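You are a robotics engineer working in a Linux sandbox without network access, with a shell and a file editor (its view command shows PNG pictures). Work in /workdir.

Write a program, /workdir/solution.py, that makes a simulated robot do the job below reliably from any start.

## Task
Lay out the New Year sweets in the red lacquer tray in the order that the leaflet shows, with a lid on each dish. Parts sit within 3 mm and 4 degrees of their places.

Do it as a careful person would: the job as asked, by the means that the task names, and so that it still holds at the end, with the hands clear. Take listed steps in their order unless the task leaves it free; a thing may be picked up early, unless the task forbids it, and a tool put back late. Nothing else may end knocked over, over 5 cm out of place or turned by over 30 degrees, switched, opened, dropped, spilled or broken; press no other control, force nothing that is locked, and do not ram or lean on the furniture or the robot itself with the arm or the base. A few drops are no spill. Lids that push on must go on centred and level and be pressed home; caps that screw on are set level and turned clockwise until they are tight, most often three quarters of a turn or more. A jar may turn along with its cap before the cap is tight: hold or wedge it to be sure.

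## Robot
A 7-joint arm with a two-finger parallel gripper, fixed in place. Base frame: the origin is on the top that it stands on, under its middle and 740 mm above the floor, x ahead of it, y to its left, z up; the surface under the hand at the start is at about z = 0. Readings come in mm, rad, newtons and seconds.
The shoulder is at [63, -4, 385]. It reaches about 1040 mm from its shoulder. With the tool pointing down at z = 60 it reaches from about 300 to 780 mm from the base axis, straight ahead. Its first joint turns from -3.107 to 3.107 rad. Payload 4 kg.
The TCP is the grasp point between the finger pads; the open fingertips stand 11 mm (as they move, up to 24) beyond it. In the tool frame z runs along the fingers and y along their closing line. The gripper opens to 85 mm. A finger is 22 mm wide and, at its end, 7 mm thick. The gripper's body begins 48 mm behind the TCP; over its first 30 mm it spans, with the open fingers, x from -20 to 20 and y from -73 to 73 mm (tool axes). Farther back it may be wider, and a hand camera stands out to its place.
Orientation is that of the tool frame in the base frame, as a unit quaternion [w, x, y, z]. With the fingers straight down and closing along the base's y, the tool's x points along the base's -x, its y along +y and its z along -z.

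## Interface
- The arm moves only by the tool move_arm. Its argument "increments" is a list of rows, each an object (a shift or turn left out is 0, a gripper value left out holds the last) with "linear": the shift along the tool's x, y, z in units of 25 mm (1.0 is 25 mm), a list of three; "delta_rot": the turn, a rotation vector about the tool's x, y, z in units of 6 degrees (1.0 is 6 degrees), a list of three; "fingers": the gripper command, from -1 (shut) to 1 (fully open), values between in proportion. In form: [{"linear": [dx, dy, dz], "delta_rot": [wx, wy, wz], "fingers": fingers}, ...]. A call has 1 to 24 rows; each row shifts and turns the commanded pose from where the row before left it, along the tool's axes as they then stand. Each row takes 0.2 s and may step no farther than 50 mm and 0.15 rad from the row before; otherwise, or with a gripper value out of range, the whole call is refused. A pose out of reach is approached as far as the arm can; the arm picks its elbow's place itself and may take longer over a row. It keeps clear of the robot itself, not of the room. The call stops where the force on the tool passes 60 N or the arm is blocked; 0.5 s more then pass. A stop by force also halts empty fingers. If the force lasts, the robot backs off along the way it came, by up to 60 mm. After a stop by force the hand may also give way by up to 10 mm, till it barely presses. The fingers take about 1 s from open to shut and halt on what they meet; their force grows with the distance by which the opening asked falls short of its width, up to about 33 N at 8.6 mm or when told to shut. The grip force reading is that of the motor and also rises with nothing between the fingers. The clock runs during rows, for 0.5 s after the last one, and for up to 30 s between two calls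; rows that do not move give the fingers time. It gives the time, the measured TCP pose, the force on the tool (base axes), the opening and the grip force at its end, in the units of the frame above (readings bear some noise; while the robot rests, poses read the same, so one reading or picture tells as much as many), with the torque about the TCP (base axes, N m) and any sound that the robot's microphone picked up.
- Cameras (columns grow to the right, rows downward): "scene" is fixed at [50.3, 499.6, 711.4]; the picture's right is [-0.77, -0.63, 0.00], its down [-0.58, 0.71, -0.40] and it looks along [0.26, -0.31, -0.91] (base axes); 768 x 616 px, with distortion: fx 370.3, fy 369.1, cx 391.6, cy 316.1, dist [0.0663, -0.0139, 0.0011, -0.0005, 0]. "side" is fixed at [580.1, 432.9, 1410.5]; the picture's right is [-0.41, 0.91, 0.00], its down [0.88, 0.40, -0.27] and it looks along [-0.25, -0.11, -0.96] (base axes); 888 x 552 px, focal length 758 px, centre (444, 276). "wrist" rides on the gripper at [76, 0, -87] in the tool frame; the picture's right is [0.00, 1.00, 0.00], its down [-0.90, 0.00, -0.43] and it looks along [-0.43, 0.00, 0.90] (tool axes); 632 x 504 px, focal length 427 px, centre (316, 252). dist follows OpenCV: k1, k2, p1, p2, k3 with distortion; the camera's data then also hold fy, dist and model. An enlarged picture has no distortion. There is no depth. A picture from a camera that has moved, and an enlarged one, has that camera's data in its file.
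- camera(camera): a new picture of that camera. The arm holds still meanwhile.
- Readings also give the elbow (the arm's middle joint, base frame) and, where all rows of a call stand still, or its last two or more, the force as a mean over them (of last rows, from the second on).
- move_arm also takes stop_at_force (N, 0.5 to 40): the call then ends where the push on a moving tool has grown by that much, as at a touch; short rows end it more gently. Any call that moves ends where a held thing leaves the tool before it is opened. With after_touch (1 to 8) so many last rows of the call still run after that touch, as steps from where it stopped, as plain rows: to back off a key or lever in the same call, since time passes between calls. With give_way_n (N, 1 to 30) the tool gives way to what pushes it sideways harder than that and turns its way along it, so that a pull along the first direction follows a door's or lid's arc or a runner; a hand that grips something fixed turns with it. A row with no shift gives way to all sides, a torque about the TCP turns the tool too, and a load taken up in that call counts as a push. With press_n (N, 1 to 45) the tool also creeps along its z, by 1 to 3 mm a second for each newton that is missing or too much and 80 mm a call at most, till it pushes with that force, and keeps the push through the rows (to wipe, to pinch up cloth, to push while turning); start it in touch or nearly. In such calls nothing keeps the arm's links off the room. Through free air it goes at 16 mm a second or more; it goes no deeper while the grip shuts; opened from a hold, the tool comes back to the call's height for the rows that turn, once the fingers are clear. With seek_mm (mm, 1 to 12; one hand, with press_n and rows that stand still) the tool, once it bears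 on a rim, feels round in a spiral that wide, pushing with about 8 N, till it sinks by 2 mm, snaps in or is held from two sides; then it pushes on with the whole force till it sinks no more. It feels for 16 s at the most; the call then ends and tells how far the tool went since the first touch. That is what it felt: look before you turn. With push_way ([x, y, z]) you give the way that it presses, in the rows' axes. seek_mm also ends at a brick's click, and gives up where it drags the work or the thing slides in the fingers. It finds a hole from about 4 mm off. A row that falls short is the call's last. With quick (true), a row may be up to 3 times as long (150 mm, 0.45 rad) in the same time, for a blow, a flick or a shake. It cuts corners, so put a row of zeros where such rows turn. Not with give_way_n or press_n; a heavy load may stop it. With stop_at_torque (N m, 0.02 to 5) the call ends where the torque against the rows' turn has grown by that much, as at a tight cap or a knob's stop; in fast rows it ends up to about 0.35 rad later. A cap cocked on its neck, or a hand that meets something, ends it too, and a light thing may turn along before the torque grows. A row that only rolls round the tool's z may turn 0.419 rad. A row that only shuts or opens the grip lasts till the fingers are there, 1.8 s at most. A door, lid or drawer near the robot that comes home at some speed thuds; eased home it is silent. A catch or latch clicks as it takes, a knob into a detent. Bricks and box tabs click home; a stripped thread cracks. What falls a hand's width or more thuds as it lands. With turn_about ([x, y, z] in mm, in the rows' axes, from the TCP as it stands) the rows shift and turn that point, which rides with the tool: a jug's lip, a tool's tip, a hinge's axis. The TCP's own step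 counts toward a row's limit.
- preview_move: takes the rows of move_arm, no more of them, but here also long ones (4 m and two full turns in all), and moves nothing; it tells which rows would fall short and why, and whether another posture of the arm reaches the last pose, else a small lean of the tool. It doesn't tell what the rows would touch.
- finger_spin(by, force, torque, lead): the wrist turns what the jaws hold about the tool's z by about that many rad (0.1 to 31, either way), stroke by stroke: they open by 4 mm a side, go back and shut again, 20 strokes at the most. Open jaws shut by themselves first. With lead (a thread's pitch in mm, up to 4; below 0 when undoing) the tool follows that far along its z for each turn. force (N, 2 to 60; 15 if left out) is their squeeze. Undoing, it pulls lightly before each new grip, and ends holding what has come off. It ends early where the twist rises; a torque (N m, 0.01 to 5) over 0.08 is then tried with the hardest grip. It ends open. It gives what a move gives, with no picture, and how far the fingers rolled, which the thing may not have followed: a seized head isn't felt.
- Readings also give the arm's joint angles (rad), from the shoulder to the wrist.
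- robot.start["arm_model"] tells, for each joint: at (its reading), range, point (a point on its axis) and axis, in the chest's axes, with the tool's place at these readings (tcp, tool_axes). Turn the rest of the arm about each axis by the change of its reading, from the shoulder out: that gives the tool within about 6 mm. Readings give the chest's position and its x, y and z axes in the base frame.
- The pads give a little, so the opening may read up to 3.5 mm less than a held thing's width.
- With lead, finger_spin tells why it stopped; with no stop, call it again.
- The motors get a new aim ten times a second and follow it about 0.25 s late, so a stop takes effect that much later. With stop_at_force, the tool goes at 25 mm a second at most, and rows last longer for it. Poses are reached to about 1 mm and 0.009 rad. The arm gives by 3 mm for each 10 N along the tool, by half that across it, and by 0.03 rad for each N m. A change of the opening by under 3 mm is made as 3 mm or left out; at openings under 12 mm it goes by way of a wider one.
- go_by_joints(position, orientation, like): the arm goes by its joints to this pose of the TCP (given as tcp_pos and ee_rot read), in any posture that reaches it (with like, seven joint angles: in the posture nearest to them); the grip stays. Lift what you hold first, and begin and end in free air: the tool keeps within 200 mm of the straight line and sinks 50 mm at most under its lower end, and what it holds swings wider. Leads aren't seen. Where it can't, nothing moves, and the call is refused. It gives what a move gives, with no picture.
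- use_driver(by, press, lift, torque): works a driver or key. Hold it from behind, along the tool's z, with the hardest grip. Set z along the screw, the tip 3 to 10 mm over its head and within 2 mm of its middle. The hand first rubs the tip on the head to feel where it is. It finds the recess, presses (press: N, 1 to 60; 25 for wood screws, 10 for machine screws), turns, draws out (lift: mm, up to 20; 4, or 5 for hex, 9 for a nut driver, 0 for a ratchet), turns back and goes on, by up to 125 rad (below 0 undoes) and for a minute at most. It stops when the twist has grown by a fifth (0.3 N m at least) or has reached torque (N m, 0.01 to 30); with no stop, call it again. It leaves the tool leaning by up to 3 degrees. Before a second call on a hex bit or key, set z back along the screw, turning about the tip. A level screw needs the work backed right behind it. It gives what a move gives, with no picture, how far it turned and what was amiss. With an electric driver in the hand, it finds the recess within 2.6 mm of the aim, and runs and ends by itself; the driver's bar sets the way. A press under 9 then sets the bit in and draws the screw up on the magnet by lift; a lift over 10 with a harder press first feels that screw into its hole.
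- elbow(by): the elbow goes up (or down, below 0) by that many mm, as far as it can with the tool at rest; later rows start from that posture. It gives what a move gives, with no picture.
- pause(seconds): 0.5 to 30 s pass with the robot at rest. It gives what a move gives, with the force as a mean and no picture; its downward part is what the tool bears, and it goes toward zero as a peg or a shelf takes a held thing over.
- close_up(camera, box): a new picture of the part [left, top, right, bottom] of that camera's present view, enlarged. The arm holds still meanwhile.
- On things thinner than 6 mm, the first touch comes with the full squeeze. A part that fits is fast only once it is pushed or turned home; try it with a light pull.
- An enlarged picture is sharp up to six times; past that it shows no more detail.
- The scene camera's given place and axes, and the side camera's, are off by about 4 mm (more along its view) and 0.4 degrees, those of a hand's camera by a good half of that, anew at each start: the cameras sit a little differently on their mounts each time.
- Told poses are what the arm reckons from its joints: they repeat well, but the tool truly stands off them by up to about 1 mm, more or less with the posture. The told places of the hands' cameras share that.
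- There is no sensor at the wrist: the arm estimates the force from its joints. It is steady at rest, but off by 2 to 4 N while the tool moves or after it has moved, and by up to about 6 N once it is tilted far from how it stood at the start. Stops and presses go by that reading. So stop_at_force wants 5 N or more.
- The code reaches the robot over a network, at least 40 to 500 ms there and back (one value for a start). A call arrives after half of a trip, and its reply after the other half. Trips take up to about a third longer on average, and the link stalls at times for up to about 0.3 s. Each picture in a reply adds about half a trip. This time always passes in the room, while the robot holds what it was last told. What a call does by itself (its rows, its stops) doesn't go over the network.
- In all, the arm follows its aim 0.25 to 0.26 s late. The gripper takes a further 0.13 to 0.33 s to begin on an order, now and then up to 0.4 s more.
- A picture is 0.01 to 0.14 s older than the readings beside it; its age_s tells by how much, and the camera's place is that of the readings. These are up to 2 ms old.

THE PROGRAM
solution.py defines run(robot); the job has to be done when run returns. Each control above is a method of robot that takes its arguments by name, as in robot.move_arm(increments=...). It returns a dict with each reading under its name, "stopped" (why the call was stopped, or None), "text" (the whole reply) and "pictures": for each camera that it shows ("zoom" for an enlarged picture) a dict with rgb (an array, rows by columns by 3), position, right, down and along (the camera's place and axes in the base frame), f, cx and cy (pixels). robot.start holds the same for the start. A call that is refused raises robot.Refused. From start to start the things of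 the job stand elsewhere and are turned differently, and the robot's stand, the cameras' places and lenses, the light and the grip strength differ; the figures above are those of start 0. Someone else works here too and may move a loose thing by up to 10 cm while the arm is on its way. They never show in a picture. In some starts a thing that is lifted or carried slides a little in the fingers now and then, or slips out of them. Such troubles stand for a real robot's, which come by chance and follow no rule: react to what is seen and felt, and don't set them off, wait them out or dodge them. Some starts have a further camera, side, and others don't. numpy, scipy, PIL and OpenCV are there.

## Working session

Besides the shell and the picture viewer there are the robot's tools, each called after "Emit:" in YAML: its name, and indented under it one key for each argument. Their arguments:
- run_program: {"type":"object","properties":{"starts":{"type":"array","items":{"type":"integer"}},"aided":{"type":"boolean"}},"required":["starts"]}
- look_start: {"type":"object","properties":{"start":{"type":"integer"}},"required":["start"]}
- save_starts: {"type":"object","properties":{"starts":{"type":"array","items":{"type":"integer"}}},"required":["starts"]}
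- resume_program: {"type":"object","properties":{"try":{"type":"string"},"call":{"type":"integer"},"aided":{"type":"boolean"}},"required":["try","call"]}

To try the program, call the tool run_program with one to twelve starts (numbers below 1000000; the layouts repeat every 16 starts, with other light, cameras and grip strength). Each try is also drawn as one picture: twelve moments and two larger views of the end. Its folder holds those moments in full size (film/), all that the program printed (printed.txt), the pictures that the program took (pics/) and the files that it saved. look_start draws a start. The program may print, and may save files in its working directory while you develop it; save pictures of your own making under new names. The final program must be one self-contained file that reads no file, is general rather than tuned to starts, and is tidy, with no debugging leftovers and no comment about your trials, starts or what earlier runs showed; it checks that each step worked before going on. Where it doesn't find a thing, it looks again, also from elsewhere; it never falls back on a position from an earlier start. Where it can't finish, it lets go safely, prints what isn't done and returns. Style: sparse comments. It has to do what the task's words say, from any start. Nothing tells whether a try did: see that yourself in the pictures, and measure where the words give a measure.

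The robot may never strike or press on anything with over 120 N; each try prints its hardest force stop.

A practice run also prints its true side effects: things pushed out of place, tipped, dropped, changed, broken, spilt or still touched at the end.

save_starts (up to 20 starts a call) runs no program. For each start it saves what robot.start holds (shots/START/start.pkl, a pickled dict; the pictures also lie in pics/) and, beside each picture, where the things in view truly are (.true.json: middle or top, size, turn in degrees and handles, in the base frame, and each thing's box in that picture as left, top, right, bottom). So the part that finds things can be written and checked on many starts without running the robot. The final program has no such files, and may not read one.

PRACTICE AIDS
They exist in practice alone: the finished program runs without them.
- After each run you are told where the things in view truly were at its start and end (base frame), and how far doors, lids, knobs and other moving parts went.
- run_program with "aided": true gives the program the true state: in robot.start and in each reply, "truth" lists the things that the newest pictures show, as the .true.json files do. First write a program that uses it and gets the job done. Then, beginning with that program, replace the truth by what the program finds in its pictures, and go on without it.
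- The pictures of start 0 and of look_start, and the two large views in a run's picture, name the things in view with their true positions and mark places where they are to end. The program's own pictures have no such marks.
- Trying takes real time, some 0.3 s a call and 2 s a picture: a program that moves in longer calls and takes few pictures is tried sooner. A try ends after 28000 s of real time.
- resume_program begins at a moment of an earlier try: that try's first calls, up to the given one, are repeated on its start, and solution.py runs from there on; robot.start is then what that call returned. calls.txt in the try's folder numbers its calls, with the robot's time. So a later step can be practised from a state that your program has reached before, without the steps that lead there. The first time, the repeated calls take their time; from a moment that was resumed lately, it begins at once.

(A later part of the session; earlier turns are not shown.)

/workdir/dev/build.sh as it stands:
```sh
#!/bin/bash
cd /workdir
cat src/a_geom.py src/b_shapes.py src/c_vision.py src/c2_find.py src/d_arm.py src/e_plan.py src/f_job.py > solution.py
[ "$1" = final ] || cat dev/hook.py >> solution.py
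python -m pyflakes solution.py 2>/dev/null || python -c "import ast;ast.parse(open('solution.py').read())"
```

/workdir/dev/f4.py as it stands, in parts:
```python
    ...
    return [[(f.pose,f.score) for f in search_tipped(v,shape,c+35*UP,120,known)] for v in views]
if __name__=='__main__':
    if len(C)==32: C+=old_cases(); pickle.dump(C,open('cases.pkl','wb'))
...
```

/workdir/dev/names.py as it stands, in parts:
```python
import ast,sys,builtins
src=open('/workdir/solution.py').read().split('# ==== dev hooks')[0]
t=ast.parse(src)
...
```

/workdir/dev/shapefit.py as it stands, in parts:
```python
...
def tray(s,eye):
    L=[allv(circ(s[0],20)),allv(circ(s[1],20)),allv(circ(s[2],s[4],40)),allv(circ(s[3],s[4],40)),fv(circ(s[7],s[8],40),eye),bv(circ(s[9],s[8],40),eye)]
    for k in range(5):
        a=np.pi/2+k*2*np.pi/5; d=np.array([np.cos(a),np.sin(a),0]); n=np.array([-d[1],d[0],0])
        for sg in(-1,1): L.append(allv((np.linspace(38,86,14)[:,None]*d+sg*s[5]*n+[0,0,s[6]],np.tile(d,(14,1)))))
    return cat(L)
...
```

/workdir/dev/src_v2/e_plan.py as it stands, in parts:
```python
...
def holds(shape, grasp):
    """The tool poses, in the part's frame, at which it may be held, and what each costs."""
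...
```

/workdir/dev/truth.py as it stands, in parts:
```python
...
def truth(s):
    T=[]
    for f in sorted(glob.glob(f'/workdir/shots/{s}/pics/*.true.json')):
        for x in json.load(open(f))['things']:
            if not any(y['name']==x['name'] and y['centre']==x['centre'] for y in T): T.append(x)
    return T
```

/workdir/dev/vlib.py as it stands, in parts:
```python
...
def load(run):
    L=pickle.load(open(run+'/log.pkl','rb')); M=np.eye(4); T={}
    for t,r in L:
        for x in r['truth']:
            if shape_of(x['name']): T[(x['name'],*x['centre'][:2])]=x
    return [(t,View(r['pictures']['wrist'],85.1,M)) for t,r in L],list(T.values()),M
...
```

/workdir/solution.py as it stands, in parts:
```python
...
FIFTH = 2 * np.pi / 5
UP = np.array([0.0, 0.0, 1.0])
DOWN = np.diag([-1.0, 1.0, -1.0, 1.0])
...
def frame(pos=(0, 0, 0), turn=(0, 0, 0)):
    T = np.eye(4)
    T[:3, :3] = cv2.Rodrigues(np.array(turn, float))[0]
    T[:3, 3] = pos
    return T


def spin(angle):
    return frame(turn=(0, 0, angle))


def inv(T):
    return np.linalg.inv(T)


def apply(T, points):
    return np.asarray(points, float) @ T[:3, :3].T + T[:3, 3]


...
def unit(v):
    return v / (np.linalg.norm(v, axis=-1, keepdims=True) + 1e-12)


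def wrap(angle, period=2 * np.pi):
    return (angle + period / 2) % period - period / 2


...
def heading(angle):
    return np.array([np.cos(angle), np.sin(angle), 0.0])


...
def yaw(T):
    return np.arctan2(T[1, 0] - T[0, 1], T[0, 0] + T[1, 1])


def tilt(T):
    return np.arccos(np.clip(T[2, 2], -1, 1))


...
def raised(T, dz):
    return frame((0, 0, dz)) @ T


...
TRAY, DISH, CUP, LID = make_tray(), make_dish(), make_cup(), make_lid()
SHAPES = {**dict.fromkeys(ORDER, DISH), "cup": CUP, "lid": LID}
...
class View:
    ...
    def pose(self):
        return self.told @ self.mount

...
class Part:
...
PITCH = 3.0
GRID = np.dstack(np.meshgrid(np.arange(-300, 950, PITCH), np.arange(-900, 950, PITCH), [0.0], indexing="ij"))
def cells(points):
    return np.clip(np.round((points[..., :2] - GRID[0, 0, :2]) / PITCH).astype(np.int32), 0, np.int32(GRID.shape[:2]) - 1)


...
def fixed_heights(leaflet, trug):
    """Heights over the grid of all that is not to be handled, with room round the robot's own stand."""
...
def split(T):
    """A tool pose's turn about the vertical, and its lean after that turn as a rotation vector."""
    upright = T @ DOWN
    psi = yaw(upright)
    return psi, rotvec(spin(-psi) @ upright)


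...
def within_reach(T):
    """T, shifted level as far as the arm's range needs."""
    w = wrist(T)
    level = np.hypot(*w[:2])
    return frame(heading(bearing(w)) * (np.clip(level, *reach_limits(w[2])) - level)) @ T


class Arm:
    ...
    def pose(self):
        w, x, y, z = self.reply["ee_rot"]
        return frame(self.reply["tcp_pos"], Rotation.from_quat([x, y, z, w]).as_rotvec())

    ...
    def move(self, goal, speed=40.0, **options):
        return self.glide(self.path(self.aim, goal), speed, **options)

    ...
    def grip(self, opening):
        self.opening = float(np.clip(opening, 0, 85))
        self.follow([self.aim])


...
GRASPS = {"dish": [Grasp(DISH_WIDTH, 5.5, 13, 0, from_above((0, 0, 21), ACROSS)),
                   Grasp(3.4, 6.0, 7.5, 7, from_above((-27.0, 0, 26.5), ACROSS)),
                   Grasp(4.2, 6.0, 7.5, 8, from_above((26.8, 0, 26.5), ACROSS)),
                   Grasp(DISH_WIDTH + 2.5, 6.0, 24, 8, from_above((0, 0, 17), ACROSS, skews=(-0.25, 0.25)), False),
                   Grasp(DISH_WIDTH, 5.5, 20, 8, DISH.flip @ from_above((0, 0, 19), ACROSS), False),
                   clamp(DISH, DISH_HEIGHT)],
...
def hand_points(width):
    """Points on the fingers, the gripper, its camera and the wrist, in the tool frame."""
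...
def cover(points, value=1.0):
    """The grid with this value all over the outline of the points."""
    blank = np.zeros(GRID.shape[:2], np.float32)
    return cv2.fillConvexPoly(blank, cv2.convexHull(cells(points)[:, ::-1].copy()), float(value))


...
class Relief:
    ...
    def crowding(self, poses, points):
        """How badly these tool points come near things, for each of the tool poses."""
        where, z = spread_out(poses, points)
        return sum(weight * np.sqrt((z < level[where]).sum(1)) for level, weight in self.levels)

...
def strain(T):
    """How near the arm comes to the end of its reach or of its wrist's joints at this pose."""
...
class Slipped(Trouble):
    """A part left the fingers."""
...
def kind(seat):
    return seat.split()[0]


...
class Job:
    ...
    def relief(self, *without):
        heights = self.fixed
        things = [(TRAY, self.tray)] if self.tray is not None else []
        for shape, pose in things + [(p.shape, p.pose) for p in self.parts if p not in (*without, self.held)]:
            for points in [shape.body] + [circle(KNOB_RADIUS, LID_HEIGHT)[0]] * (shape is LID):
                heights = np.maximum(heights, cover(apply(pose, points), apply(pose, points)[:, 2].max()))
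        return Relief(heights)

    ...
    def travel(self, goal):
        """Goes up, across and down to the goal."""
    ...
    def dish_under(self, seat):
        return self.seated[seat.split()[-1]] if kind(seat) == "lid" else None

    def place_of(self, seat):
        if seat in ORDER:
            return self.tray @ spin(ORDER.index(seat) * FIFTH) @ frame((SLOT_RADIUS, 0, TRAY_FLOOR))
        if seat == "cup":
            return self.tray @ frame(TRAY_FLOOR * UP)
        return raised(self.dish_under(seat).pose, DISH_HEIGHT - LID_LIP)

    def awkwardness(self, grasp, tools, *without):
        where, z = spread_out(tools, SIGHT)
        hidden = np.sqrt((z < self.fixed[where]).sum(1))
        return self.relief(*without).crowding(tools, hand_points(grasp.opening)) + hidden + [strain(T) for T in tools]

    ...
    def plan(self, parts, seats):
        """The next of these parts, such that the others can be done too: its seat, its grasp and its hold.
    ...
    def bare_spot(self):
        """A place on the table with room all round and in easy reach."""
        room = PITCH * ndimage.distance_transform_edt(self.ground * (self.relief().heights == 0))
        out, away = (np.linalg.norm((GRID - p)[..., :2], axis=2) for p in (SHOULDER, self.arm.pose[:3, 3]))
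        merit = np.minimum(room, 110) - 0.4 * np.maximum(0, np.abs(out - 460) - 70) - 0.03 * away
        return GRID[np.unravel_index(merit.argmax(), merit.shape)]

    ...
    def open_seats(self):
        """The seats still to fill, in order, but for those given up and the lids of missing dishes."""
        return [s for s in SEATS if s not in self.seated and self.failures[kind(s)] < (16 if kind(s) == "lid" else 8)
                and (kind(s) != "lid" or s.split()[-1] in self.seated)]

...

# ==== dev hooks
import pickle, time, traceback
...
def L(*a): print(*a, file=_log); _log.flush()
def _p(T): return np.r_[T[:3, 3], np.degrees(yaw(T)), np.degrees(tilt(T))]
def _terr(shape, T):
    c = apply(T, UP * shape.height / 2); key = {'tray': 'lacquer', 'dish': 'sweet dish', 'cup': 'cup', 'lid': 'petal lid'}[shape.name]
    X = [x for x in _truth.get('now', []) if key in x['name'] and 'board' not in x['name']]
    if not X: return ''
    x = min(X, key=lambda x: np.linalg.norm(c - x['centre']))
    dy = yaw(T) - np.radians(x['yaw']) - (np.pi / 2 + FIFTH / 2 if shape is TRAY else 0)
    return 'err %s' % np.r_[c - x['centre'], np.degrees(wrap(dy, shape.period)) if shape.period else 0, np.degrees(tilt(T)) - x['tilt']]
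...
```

```bash
cd /workdir/dev; cat > p3.py <<'EOF'
import json,glob,pickle,sys,time
import multiprocessing as mp
exec(open('/workdir/solution.py').read().split('# ==== dev hooks')[0])
np.set_printoptions(precision=1,suppress=True,linewidth=200)
def things(s):
    T={}
    for g in glob.glob(f'/workdir/shots/{s}/pics/*.true.json'):
        d=json.load(open(g)); d=d if isinstance(d,list) else d.get('things',d)
        for x in d:
            if 'centre' in x: T[(x['name'],*x['centre'][:2])]=x
    return list(T.values())
def make(s):
    class R: start=pickle.load(open(f'/workdir/shots/{s}/start.pkl','rb'))
    job=Job(R); leaf=None; trug=np.zeros(GRID.shape[:2],bool); X=things(s)
    boards=[np.array(x['centre']) for x in X if 'board' in x['name']]
    for x in X:
        n=x['name']; c=np.array(x['centre'])
        if 'lacquer' in n: job.tray=frame(c*(1,1,0))@spin(np.radians(x['yaw'])+np.pi/2+FIFTH/2)
        if 'leaflet' in n: a=np.radians(x['yaw']+90); leaf=(frame(c*(1,1,0)-100*heading(a))@spin(a),215,1.7)
        if 'trug' in n: trug=cover(apply(frame(c)@spin(np.radians(x['yaw'])),list(product((-x['size'][0]/2,x['size'][0]/2),(-x['size'][1]/2,x['size'][1]/2),(0,)))))>0
        name=n.split()[0] if n.endswith('sweet dish') else 'cup' if 'cup' in n else 'lid' if 'petal lid' in n else None
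        if name:
            b=min(boards,key=lambda b:np.linalg.norm(b-c)); out=unit((c-b)*(1,1,0))
            job.loose.append(Part(name,SHAPES[name],frame(c,np.cross(UP,out)*np.radians(x['tilt']))@spin(np.radians(x['yaw']))@inv(SHAPES[name].middle)))
    job.fixed=fixed_heights(leaf,trug); front=yaw(leaf[0])+np.pi
    job.tray=job.tray@spin(np.round(wrap(front-yaw(job.tray))/FIFTH)*FIFTH)
    job.ground=cover(GRID[job.relief().heights>0]); return job
def work(s):
    job=make(s); out=[]; t=time.time(); spot=job.bare_spot()
    room=PITCH*ndimage.distance_transform_edt(job.ground*(job.relief().heights==0))[tuple(cells(spot))]
    while True:
        seats=[q for q in job.open_seats() if any(p.name==kind(q) for p in job.loose)]
        if not seats: break
        seats=[q for q in seats if kind(q)==kind(seats[0])]
        part,seat,g,h,det=job.plan([p for p in job.loose if p.name==kind(seats[0])],seats)
        a=job.awkwardness(g,[part.pose@h],part)[0]; b=job.awkwardness(g,[job.place_of(seat)@h],part,job.dish_under(seat))[0]
        gi=GRASPS[part.shape.name].index(g)
        out.append('%s%s%s %.0f/%.0f'%(part.name[0],gi or '','!'*int(det),a,b if seat!='cup' else 0))
        job.loose.remove(part); part.pose=job.place_of(seat); job.seated[seat]=part
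    print(s,*out,'spot',spot[:2],round(room),'t%.0f'%(time.time()-t),sep='  ',flush=True)
if __name__=='__main__':
    with mp.Pool(2) as p: p.map(work,range(16),1)
EOF
OMP_NUM_THREADS=1 python p3.py 2>&1 | sort -n | tail -30
```

```text
    result = (True, func(*args, **kwds))
    return list(map(*args))
    return self._map_async(func, iterable, mapstar, chunksize).get()
    with mp.Pool(2) as p: p.map(work,range(16),1)
  File "/workdir/dev/p3.py", line 25, in make
  File "/workdir/dev/p3.py", line 29, in work
  File "/workdir/dev/p3.py", line 42, in <module>
"""
"""
0  w 0/1  o 0/1  g1 0/1  y 0/1  b 0/1  c 0/0  l 0/1  l 0/1  l 0/1  l 0/1  l 0/2  spot  [135. 390.]  110  t2
The above exception was the direct cause of the following exception:
Traceback (most recent call last):
Traceback (most recent call last):
TypeError: 'NoneType' object is not subscriptable
TypeError: 'NoneType' object is not subscriptable
multiprocessing.pool.RemoteTraceback: 
1  w 1/1  o 2/1  g 0/1  y 0/1  b 0/1  c 0/0  l 0/1  l 0/1  l 0/1  l 0/1  l 0/2  spot  [ 354. -339.]  76  t2
2  w 0/1  o 0/5  g 0/1  y 2/1  b 0/1  c 0/0  l 0/1  l 0/1  l 0/1  l 0/1  l 0/2  spot  [ 93. 330.]  106  t2
4  w 0/1  o! 0/437  g 0/1  y 0/1  b 0/1  c 0/0  l 0/1  l 0/1  l 0/1  l 0/1  l 0/3  spot  [126. 327.]  105  t2
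5  w 0/1  o 0/1  g 1/1  y 1/1  b 0/1  c 0/0  l 0/1  l 0/1  l 0/1  l 0/2  l 0/2  spot  [ 93. 357.]  109  t2
7  w 0/1  o 0/1  g 1/2  y 1/1  b 0/1  c 0/0  l 0/1  l 0/1  l 0/1  l 0/1  l 0/1  spot  [147. 381.]  112  t2
8  w 0/2  o 1/1  g 0/1  y 0/1  b 0/1  c 0/0  l 0/1  l 0/1  l 0/1  l 0/1  l 0/2  spot  [480. 135.]  87  t2
10  w 0/1  o 2/1  g1 0/1  y 0/1  b 0/1  c 0/0  l 0/1  l 0/1  l 0/1  l 0/1  l 0/2  spot  [ 336. -330.]  100  t2
13  w 0/1  o 0/1  g 0/1  y 0/1  b 0/1  c 0/0  l 0/1  l 0/1  l 0/1  l 0/1  l 0/2  spot  [468. 147.]  99  t2
14  w 0/1  o 0/1  g 2/1  y 2/1  b 0/1  c 0/0  l 0/1  l 0/1  l 0/1  l 0/1  l 0/2  spot  [ 432. -282.]  89  t2
15  w1 0/1  o 0/1  g 1/1  y 2/1  b 0/1  c 0/0  l 0/1  l 0/1  l 0/1  l 0/1  l 0/1  spot  [282. 381.]  68  t2
```

```bash
cd /workdir; cat > dev/chaos2.py <<'EOF'

# ==== dev: tips parts over on purpose
TIPS = {345: dict(white=1, green=1, cup=1, lid=2), 300: dict(orange=1, blue=1, yellow=1, cup=1, lid=1)}
_done = Counter(); _set_down = Job.set_down; _plan = Job.plan; _rng = np.random.default_rng(5)
def _due(job, name):
    key = min(TIPS, key=lambda k: abs(k - job.tray[0, 3]))
    return abs(key - job.tray[0, 3]) < 3 and _done[name] < TIPS[key].get(name, 0)
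def _plan2(job, parts, seats):
    r = _plan(job, parts, seats); part, seat, grasp, hold, det = r
    if _due(job, part.name) and not det and tilt(part.pose) < 0.3 and (part.shape is not DISH or part.name in ('green', 'yellow')):
        c = job.awkwardness(grasp, part.pose @ grasp.holds, part) + [20 * abs(split(T)[1][1] - 0.5) for T in grasp.holds]
        return part, seat, grasp, grasp.holds[c.argmin()], False
    return r
Job.plan = _plan2
def _tip(job, seat):
    part, arm = job.held, job.arm
    if not _due(job, part.name) or tilt(job.origin) > 0.3: return _set_down(job, seat)
    _done[part.name] += 1
    best = []; spot0 = job.bare_spot(); relief = job.relief()
    for _ in range(200):
        spot = spot0 + _rng.normal(0, 25, 3) * (1, 1, 0)
        leaned = abs(split(inv(job.in_hand))[1][1]) > 0.3
        turn = np.array([0, -{'cup': 1.07, 'lid': 1.3}.get(part.name, 1.2), 0]) if leaned else np.array([_rng.choice([-1.3, 1.3]), 0, 0])
        T = frame(spot) @ spin(_rng.uniform(0, 7)) @ frame(turn=turn) @ DOWN
        pts = np.r_[apply(job.in_hand, part.shape.body), hand_points(job.grasp.opening + 8)]
        T = raised(T, 11 - apply(T, pts)[:, 2].min())
        best.append((relief.crowding([T], pts)[0] + strain(T), T))
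    job.travel(min(best, key=lambda b: b[0])[1])
    L('DROP', part.name, _p(arm.pose @ job.in_hand), np.array(arm.reply['joint angles']))
    part.pose, job.held = arm.pose @ job.in_hand, None
    arm.grip(job.grasp.opening + 8); arm.move(within_reach(arm.aim @ frame((0, 0, -50))), 10)
    raise Slipped('tipped on purpose')
Job.set_down = _tip
EOF
dev/build.sh; cat dev/chaos2.py >> solution.py; python -c "import ast;ast.parse(open('solution.py').read())"
```

```text
(no output)
```

Emit:
run_program:
  starts: [52,49,53]
  aided: true

```text
start 52: the program ran to its end; ended at 638 s after 370 calls; force stops 0; side effects: none; picture: runs/017_start52/film.png
truly, at the start (base frame, mm): red lacquer tray middle [279.0, 191.0, 10.0], turned 74.0 degrees; white sweet dish middle [136.0, 577.0, 24.0], turned -176.0 degrees; clear petal lid middle [401.0, 1.0, 19.0], turned -104.0 degrees; orange sweet dish middle [359.0, 616.0, 24.0], turned -88.0 degrees; clear petal lid middle [344.0, -122.0, 20.0], turned -91.0 degrees; green sweet dish middle [134.0, 462.0, 24.0], turned -71.0 degrees; clear petal lid middle [336.0, -194.0, 20.0], turned -91.0 degrees; yellow sweet dish middle [300.0, 390.0, 25.0], turned -67.0 degrees; clear petal lid middle [210.0, -1.0, 20.0], turned 100.0 degrees; blue sweet dish middle [335.0, 480.0, 25.0], turned -90.0 degrees; clear petal lid middle [176.0, -123.0, 20.0], turned -59.0 degrees; gold lotus seed cup middle [244.0, 580.0, 39.0], turned 125.0 degrees; sweet tray leaflet middle [525.0, 370.0, 133.0], turned -90.0 degrees; dish lid board middle [270.0, -105.0, 4.0], turned -91.0 degrees
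truly, at the end (base frame, mm): red lacquer tray middle [279.0, 191.0, 10.0], turned 74.0 degrees; white sweet dish middle [220.0, 170.0, 27.0], turned -160.0 degrees; clear petal lid middle [314.0, 245.0, 50.0], turned 56.0 degrees; orange sweet dish middle [281.0, 129.0, 27.0], turned -88.0 degrees; clear petal lid middle [339.0, 173.0, 50.0], turned -16.0 degrees; green sweet dish middle [339.0, 173.0, 27.0], turned -16.0 degrees; clear petal lid middle [241.0, 243.0, 50.0], turned 129.0 degrees; yellow sweet dish middle [314.0, 244.0, 27.0], turned 55.0 degrees; clear petal lid middle [219.0, 170.0, 50.0], turned -160.0 degrees; blue sweet dish middle [242.0, 242.0, 27.0], turned 129.0 degrees; clear petal lid middle [282.0, 130.0, 50.0], turned -88.0 degrees; gold lotus seed cup middle [279.0, 191.0, 41.0], turned 100.0 degrees; sweet tray leaflet middle [525.0, 370.0, 133.0], turned -90.0 degrees; dish lid board middle [270.0, -105.0, 4.0], turned -91.0 degrees; sweet dish board middle [268.0, 479.0, 4.0], turned -90.0 degrees
All is in place.

start 49: the program ran to its end; ended at 1294 s after 590 calls; force stops 0; side effects: none; picture: runs/017_start49/film.png
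truly, at the start (base frame, mm): red lacquer tray middle [345.0, -116.0, 10.0], turned -38.0 degrees; white sweet dish middle [534.0, 255.0, 25.0], turned -136.0 degrees; clear petal lid middle [258.0, -293.0, 19.0], turned -10.0 degrees; orange sweet dish middle [640.0, 122.0, 25.0], turned -141.0 degrees; clear petal lid middle [151.0, -376.0, 20.0], turned -138.0 degrees; green sweet dish middle [487.0, 170.0, 25.0], turned -141.0 degrees; clear petal lid middle [86.0, -435.0, 20.0], turned -138.0 degrees; yellow sweet dish middle [498.0, -7.0, 25.0], turned -6.0 degrees; clear petal lid middle [126.0, -218.0, 20.0], turned -138.0 degrees; blue sweet dish middle [572.0, 66.0, 25.0], turned -141.0 degrees; clear petal lid middle [25.0, -292.0, 20.0], turned 35.0 degrees; gold lotus seed cup middle [397.0, 93.0, 39.0], turned -27.0 degrees; sweet tray leaflet middle [614.0, -181.0, 133.0], turned -133.0 degrees
truly, at the end (base frame, mm): red lacquer tray middle [345.0, -116.0, 10.0], turned -38.0 degrees; white sweet dish middle [286.0, -95.0, 27.0], turned 160.0 degrees; clear petal lid middle [380.0, -170.0, 50.0], turned -56.0 degrees; orange sweet dish middle [306.0, -167.0, 27.0], turned -128.0 degrees; clear petal lid middle [286.0, -96.0, 50.0], turned 160.0 degrees; green sweet dish middle [381.0, -170.0, 27.0], turned -56.0 degrees; clear petal lid middle [348.0, -54.0, 50.0], turned 88.0 degrees; yellow sweet dish middle [406.0, -100.0, 27.0], turned 16.0 degrees; clear petal lid middle [405.0, -101.0, 50.0], turned 16.0 degrees; blue sweet dish middle [348.0, -54.0, 27.0], turned 87.0 degrees; clear petal lid middle [306.0, -167.0, 50.0], turned -128.0 degrees; gold lotus seed cup middle [346.0, -117.0, 41.0], turned 121.0 degrees; sweet tray leaflet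 middle [614.0, -181.0, 133.0], turned -133.0 degrees; dish lid board middle [106.0, -327.0, 4.0], turned -138.0 degrees; sweet dish board middle [530.0, 118.0, 4.0], turned -141.0 degrees
Trying again: tipped on purpose
Trying again: tipped on purpose
Trying again: tipped on purpose
Trying again: tipped on purpose
Trying again: the arm fell short
All is in place.

start 53: the program ran to its end; ended at 1064 s after 543 calls; force stops 0; side effects: none; picture: runs/017_start53/film.png
truly, at the start (base frame, mm): red lacquer tray middle [300.0, 276.0, 10.0], turned -96.0 degrees; white sweet dish middle [204.0, 653.0, 25.0], turned 64.0 degrees; clear petal lid middle [382.0, 69.0, 20.0], turned 151.0 degrees; orange sweet dish middle [367.0, 654.0, 25.0], turned -96.0 degrees; clear petal lid middle [389.0, -62.0, 20.0], turned -90.0 degrees; green sweet dish middle [231.0, 557.0, 25.0], turned -97.0 degrees; clear petal lid middle [389.0, -150.0, 20.0], turned -90.0 degrees; yellow sweet dish middle [354.0, 454.0, 25.0], turned -97.0 degrees; clear petal lid middle [262.0, 49.0, 20.0], turned 145.0 degrees; blue sweet dish middle [353.0, 543.0, 25.0], turned 98.0 degrees; clear petal lid middle [254.0, -82.0, 20.0], turned -172.0 degrees; gold lotus seed cup middle [187.0, 458.0, 39.0], turned -143.0 degrees; sweet dish board middle [298.0, 549.0, 4.0], turned -97.0 degrees
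truly, at the end (base frame, mm): red lacquer tray middle [300.0, 276.0, 10.0], turned -96.0 degrees; white sweet dish middle [237.0, 281.0, 27.0], turned 174.0 degrees; clear petal lid middle [236.0, 281.0, 50.0], turned 175.0 degrees; orange sweet dish middle [274.0, 218.0, 27.0], turned -113.0 degrees; clear petal lid middle [354.0, 306.0, 50.0], turned 30.0 degrees; green sweet dish middle [347.0, 233.0, 27.0], turned -42.0 degrees; clear petal lid middle [347.0, 232.0, 50.0], turned -42.0 degrees; yellow sweet dish middle [354.0, 306.0, 27.0], turned 30.0 degrees; clear petal lid middle [287.0, 336.0, 50.0], turned 103.0 degrees; blue sweet dish middle [286.0, 336.0, 27.0], turned 102.0 degrees; clear petal lid middle [274.0, 218.0, 50.0], turned -114.0 degrees; gold lotus seed cup middle [300.0, 275.0, 41.0], turned 46.0 degrees; sweet tray leaflet middle [560.0, 363.0, 133.0], turned -93.0 degrees; sweet dish board middle [298.0, 550.0, 4.0], turned -97.0 degrees; dish lid board middle [322.0, -62.0, 4.0], turned -90.0 degrees
Trying again: tipped on purpose
Trying again: tipped on purpose
Trying again: tipped on purpose
Trying again: tipped on purpose
Trying again: tipped on purpose
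All is in place.
```

```bash
cd /workdir; for s in 49 53; do echo == $s; grep -E "DROP|TROUBLE|SEEK|FALLEN|DETOUR|SPOT|true|^    [a-z]+ \[.*err" runs/017_start$s/log.txt | grep -v "mv n" | cut -c1-170; done
```

```text
== 49
SPOT [ 354. -372.    0.]
DROP white [ 338.26 -299.38   59.13  153.05   48.46] [-1.42  1.43 -0.13  1.08 -0.54  1.66 -0.46]
TROUBLE tipped on purpose
FALLEN white [ 338.26 -299.38    0.  ] [ 315.61 -302.95   27.83   54.15   89.79] pics 22
SEEK white [ 338.26 -299.38   59.13  153.05   48.46] gone {} pics 24 cpu 270
    lid [ 255.17 -295.53    8.88   -7.43   11.27] err [-0.24 -0.94  1.15  0.57  0.27]
    white [ 338.7  -277.99   27.95 -139.7    90.21] err [ 0.16 -1.47 -0.11 83.3   0.21]
    true [('white', [327.0, -289.0, 28.0], 137.0, 90), ('clear', [257.0, -293.0, 19.0], -8.0, 11)]
PLAN white [ 338.7  -277.99   27.95 -139.7    90.21] -> white grasp 5 DETOUR lean -0.0 tilt 0.38 margins 204 47 roll 0.1 -1.7 crowd [0.3] [205.1]
SPOT [ 357. -372.    0.]
SEEK white [ 354.64 -362.58   17.27  -59.99   35.35] gone {} pics 27 cpu 323
    white [ 356.07 -363.      0.95  -64.53    0.2 ] err [-0.98 -1.02  0.94  0.47  0.2 ]
    lid [ 254.94 -296.06    8.57   -7.14   11.47] err [-0.46 -1.43  0.84  0.86  0.47]
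    true [('white', [357.0, -362.0, 17.0], -65.0, 0), ('clear', [257.0, -293.0, 19.0], -8.0, 11)]
SPOT [486. 183.   0.]
DROP green [477.75 100.97  77.34  -2.76  97.48] [ 0.72  1.45 -0.14  1.03  0.8   1.77  0.38]
TROUBLE tipped on purpose
FALLEN green [477.75 100.97   0.  ] [473.75 136.24  40.97  26.46  89.47] pics 45
SEEK green [477.75 100.97  77.34  -2.76  97.48] gone {} pics 47 cpu 565
    yellow [498.26  -8.53   8.62  -5.98   0.22] err [ 0.27 -1.6   0.62  0.02  0.22]
    blue [ 571.98   65.22    8.5  -140.5     0.56] err [ 0.09 -0.9   0.5   0.5   0.56]
    cup [397.41  92.43   8.7   -0.     0.32] err [ 0.44 -0.74  0.7   0.    0.32]
    green [468.32 102.68  41.28 -44.86  90.53] err [  0.04  -1.54  -0.87 -34.86   0.53]
    true [('green', [471.0, 121.0, 42.0], -10.0, 90), ('yellow', [498.0, -7.0, 25.0], -6.0, 0), ('blue', [572.0, 66.0, 25.0], -141.0, 0), ('gold', [397.0, 93.0, 39.0], -2
PLAN green [468.32 102.68  41.28 -44.86  90.53] -> green grasp 5 DETOUR lean 0.0 tilt 0.42 margins 167 15 roll -0.3 1.1 crowd [0.] [197.3]
SPOT [486. 183.   0.]
SEEK green [486.04 173.82  25.68 -60.    35.23] gone {} pics 50 cpu 622
    green [485.82 173.33   8.3  -66.53   0.11] err [-0.15 -1.65  0.3  -0.53  0.11]
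    blue [ 572.25   65.25    8.26 -140.5     0.29] err [ 0.28 -0.83  0.26  0.5   0.29]
    cup [397.23  92.03   8.66  -0.     0.28] err [ 0.38 -0.92  0.66  0.    0.28]
    true [('green', [486.0, 175.0, 25.0], -66.0, 0)]
SPOT [435. 108.   0.]
DROP cup [322.22 103.07  58.88 127.76  90.03] [ 0.3   1.41 -0.2   1.05  0.16  1.77 -0.11]
TROUBLE tipped on purpose
FALLEN cup [322.22 103.07   0.  ] [307.52  82.39  26.46  40.38  82.41] pics 74
SEEK cup [322.22 103.07  58.88 127.76  90.03] gone {} pics 76 cpu 845
    cup [307.52  82.39  26.46  40.38  82.41] err [-0.09 -1.3  -1.45  0.    0.41]
    true [('gold', [333.0, 101.0, 32.0], 126.0, 82)]
PLAN cup [307.52  82.39  26.46  40.38  82.41] -> cup grasp 3 DETOUR lean -0.0 tilt 0.39 margins 60 2 roll -0.9 1.7 crowd [0.] [200.8]
SPOT [432. 117.   0.]
SEEK cup [426.83  99.48  22.45  60.15  35.48] gone {} pics 79 cpu 896
    cup [416.62  93.93   5.03   1.32   7.82] err [-4.17 -1.77 -3.26  0.    7.82]
    true [('gold', [425.0, 96.0, 39.0], 158.0, 0)]
SPOT [ 285. -321.    0.]
DROP lid [ 346.68 -282.16   87.07 -154.28  103.  ] [-1.29  1.42  0.2   1.22 -0.88  1.78 -0.25]
TROUBLE tipped on purpose
SEEK lid [ 346.68 -282.16   87.07 -154.28  103.  ] gone {} pics 91 cpu 1011
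    lid [ 348.26 -252.3     0.47 -131.17    0.55] err [-0.84 -1.32 -0.03 -0.17  0.55]
    lid [ 127.14 -218.83   10.1  -137.34    0.9 ] err [ 1.13 -0.65  1.59  0.66  0.9 ]
    lid [ 154.02 -376.57   11.32 -137.3     0.99] err [ 2.83 -0.5   2.82  0.7   0.99]
    lid [  85.56 -435.72    8.16 -137.18    0.36] err [-0.42 -0.65 -0.34  0.82  0.36]
    lid [  23.3  -293.19    8.35   35.18    0.83] err [-1.79 -1.05 -0.15  0.18  0.83]
    true [('clear', [349.0, -251.0, 12.0], -131.0, 0), ('green', [381.0, -170.0, 27.0], -56.0, 0)]
SPOT [ 300. -384.    0.]
TROUBLE the arm fell short
SEEK lid [  25.15 -292.31    7.9    35.37    0.09] gone {} pics 98 cpu 1117
    lid [  24.23 -293.21    8.41   35.53    0.2 ] err [-0.73 -0.2  -0.09 -0.47  0.2 ]
    lid [  85.42 -435.89    8.75 -137.76    0.97] err [-0.59 -1.09  0.25  0.24  0.97]
    lid [ 150.25 -376.19    9.07 -137.64    1.4 ] err [-0.8  -0.47  0.56  0.36  1.4 ]
    lid [ 125.34 -218.6     8.28 -137.56    1.26] err [-0.84 -0.78 -0.22  0.44  1.26]
    lid [ 348.26 -252.3     0.47 -131.17    0.55] err [-0.84 -1.32 -0.03 -0.17  0.55]
    true [('clear', [25.0, -293.0, 20.0], 36.0, 0)]
== 53
SPOT [ 96. 354.   0.]
DROP orange [ 98.52 401.    68.6  -55.25  74.63] [ 0.38  1.51 -0.09  2.29  1.42 -1.22 -0.87]
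TROUBLE tipped on purpose
SEEK orange [ 98.52 401.    68.6  -55.25  74.63] gone {} pics 28 cpu 268
    orange [ 92.82 395.64   0.25 -39.23   0.14] err [-0.18 -0.4   0.25 -0.23  0.14]
    cup [186.87 457.11   8.46  -0.02   0.17] err [-0.1  -0.8   0.46  0.    0.17]
    true [('orange', [93.0, 396.0, 17.0], -39.0, 0), ('gold', [187.0, 458.0, 39.0], -143.0, 0)]
SPOT [ 96. 354.   0.]
DROP yellow [  77.03  285.64   76.89 -151.53   97.14] [1.87 1.4  0.12 1.14 0.16 1.76 0.23]
TROUBLE tipped on purpose
FALLEN yellow [ 77.03 285.64   0.  ] [ 85.81 307.68  32.79 -79.9   90.01] pics 49
SEEK yellow [  77.03  285.64   76.89 -151.53   97.14] gone {} pics 51 cpu 494
    yellow [ 85.81 307.68  32.79 -79.9   90.01] err [-0.48 -0.88 -1.22 36.1   0.01]
    true [('yellow', [71.0, 316.0, 34.0], -116.0, 90)]
PLAN yellow [ 85.81 307.68  32.79 -79.9   90.01] -> yellow grasp 5 DETOUR lean 0.0 tilt 0.11 margins 99 -92 roll -0.4 2.0 crowd [0.] [183.4]
SPOT [ 96. 354.   0.]
SEEK yellow [105.86 355.72  20.28 -59.94  35.46] gone {} pics 54 cpu 554
    yellow [106.88 355.04   0.31 -56.89   0.08] err [-0.11 -0.99  0.31  0.11  0.08]
    cup [186.63 457.17   8.29  -0.     0.15] err [-0.3  -0.8   0.29  0.    0.15]
    true [('yellow', [107.0, 356.0, 17.0], -57.0, 0)]
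SPOT [321. 483.   0.]
DROP blue [311.51 529.5   69.64  -9.9   74.17] [ 1.75  1.47  0.09  1.09 -2.05 -1.45  2.14]
TROUBLE tipped on purpose
SEEK blue [311.51 529.5   69.64  -9.9   74.17] gone {} pics 66 cpu 676
    blue [329.05 522.37   8.06 -20.67   0.32] err [ 0.05 -0.54  0.06  0.33  0.32]
    cup [187.21 456.71   8.32   0.02   0.15] err [ 0.27 -1.33  0.32  0.    0.15]
    true [('blue', [329.0, 523.0, 25.0], -21.0, 0)]
SPOT [198. 459.   0.]
DROP cup [ 116.59  383.64   56.6  -151.26   89.85] [ 1.09  1.46  0.25  0.88 -0.64  1.86 -0.25]
TROUBLE tipped on purpose
FALLEN cup [116.59 383.64   0.  ] [136.71 375.92  25.9   14.63  89.41] pics 78
SEEK cup [ 116.59  383.64   56.6  -151.26   89.85] gone {} pics 80 cpu 801
    cup [136.71 375.92  25.9   14.63  89.41] err [-0.13 -0.56 -1.78  0.   -0.59]
    true [('gold', [166.0, 387.0, 28.0], 109.0, 90)]
PLAN cup [136.71 375.92  25.9   14.63  89.41] -> cup grasp 3 DETOUR lean -0.0 tilt 0.09 margins 174 18 roll 0.6 -2.1 crowd [0.] [196.6]
SPOT [144. 411.   0.]
SEEK cup [125.29 411.89  14.57   0.    35.42] gone {} pics 83 cpu 854
    cup [115.89 410.84  -0.39   0.2    2.27] err [-0.33 -1.21 -0.41  0.    2.27]
    true [('gold', [117.0, 413.0, 31.0], 83.0, 0)]
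SPOT [123. 387.   0.]
DROP lid [125.81 309.07  89.46 168.73 103.3 ] [ 1.89  1.42 -0.03  1.23  0.52  1.75  0.21]
TROUBLE tipped on purpose
SEEK lid [125.81 309.07  89.46 168.73 103.3 ] gone {} pics 95 cpu 951
    lid [ 124.39  298.34    0.28 -153.42    0.27] err [ 0.42 -0.61 -0.22 -0.42  0.27]
    lid [ 253.3   -83.78    9.15 -171.67    0.39] err [-0.71 -1.86  0.65  0.33  0.39]
    lid [260.72  46.86   8.93 144.92   1.28] err [-1.05 -2.02  0.43 -0.08  1.28]
    lid [380.93  65.78  10.32 150.86  10.68] err [-1.17 -1.09  1.62 -0.14 -0.32]
    lid [388.21 -63.32   9.34 -90.02   0.28] err [-0.79 -1.26  0.84 -0.02  0.28]
    true [('white', [237.0, 281.0, 27.0], 174.0, 0), ('clear', [124.0, 299.0, 12.0], -153.0, 0)]
```

```bash
cd /workdir && ls && ls src dev runs && cat dev/build.sh && wc -l src/*
```

```text
dev
pics
runs
shots
solution.py
src
start0
dev:
a1.py
ba.pkl
build.sh
cases.pkl
chaos.py
chaos2.py
col.pkl
collect.py
exlib.py
exp1.py
exp2.py
exp3.py
f1.py
f2.py
f3.py
f4.py
f5.py
fits.pkl
fromtruth.py
hints.pkl
hook.py
lids.pkl
m0.png
m1.png
m2.png
m3.png
mont.py
moved.py
names.py
p1.py
p2.py
p3.py
probe.py
rl.py
s1.py
s2.py
s3.py
s4.py
s5.py
s6.py
s7.py
s8.py
s9.py
shapefit.py
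src_v1
src_v2
t1.py
t2.py
t3.py
t4.py
t5.py
truth.py
u1.py
u2.py
u3.py
v.png
v2.png
vlib.py
w.png

runs:
002_start2
003_start0
004_start0
005_start2
005_start4
006_start17
006_start18
006_start19
006_start22
006_start24
006_start26
006_start31
007_start0
008_start16
009_start31
009_start33
009_start34
009_start35
010_start0
011_start47
011_start48
012_start47
013_start47
014_start47
015_start49
015_start50
015_start52
015_start53
016_start16
016_start35
016_start49
016_start53
017_start49
017_start52
017_start53

src:
a_geom.py
b_shapes.py
c2_find.py
c_vision.py
d_arm.py
e_plan.py
f_job.py
#!/bin/bash
cd /workdir
cat src/a_geom.py src/b_shapes.py src/c_vision.py src/c2_find.py src/d_arm.py src/e_plan.py src/f_job.py > solution.py
[ "$1" = final ] || cat dev/hook.py >> solution.py
python -m pyflakes solution.py 2>/dev/null || python -c "import ast;ast.parse(open('solution.py').read())"
  102 src/a_geom.py
  138 src/b_shapes.py
  198 src/c2_find.py
  293 src/c_vision.py
  157 src/d_arm.py
  117 src/e_plan.py
  527 src/f_job.py
 1532 total
```

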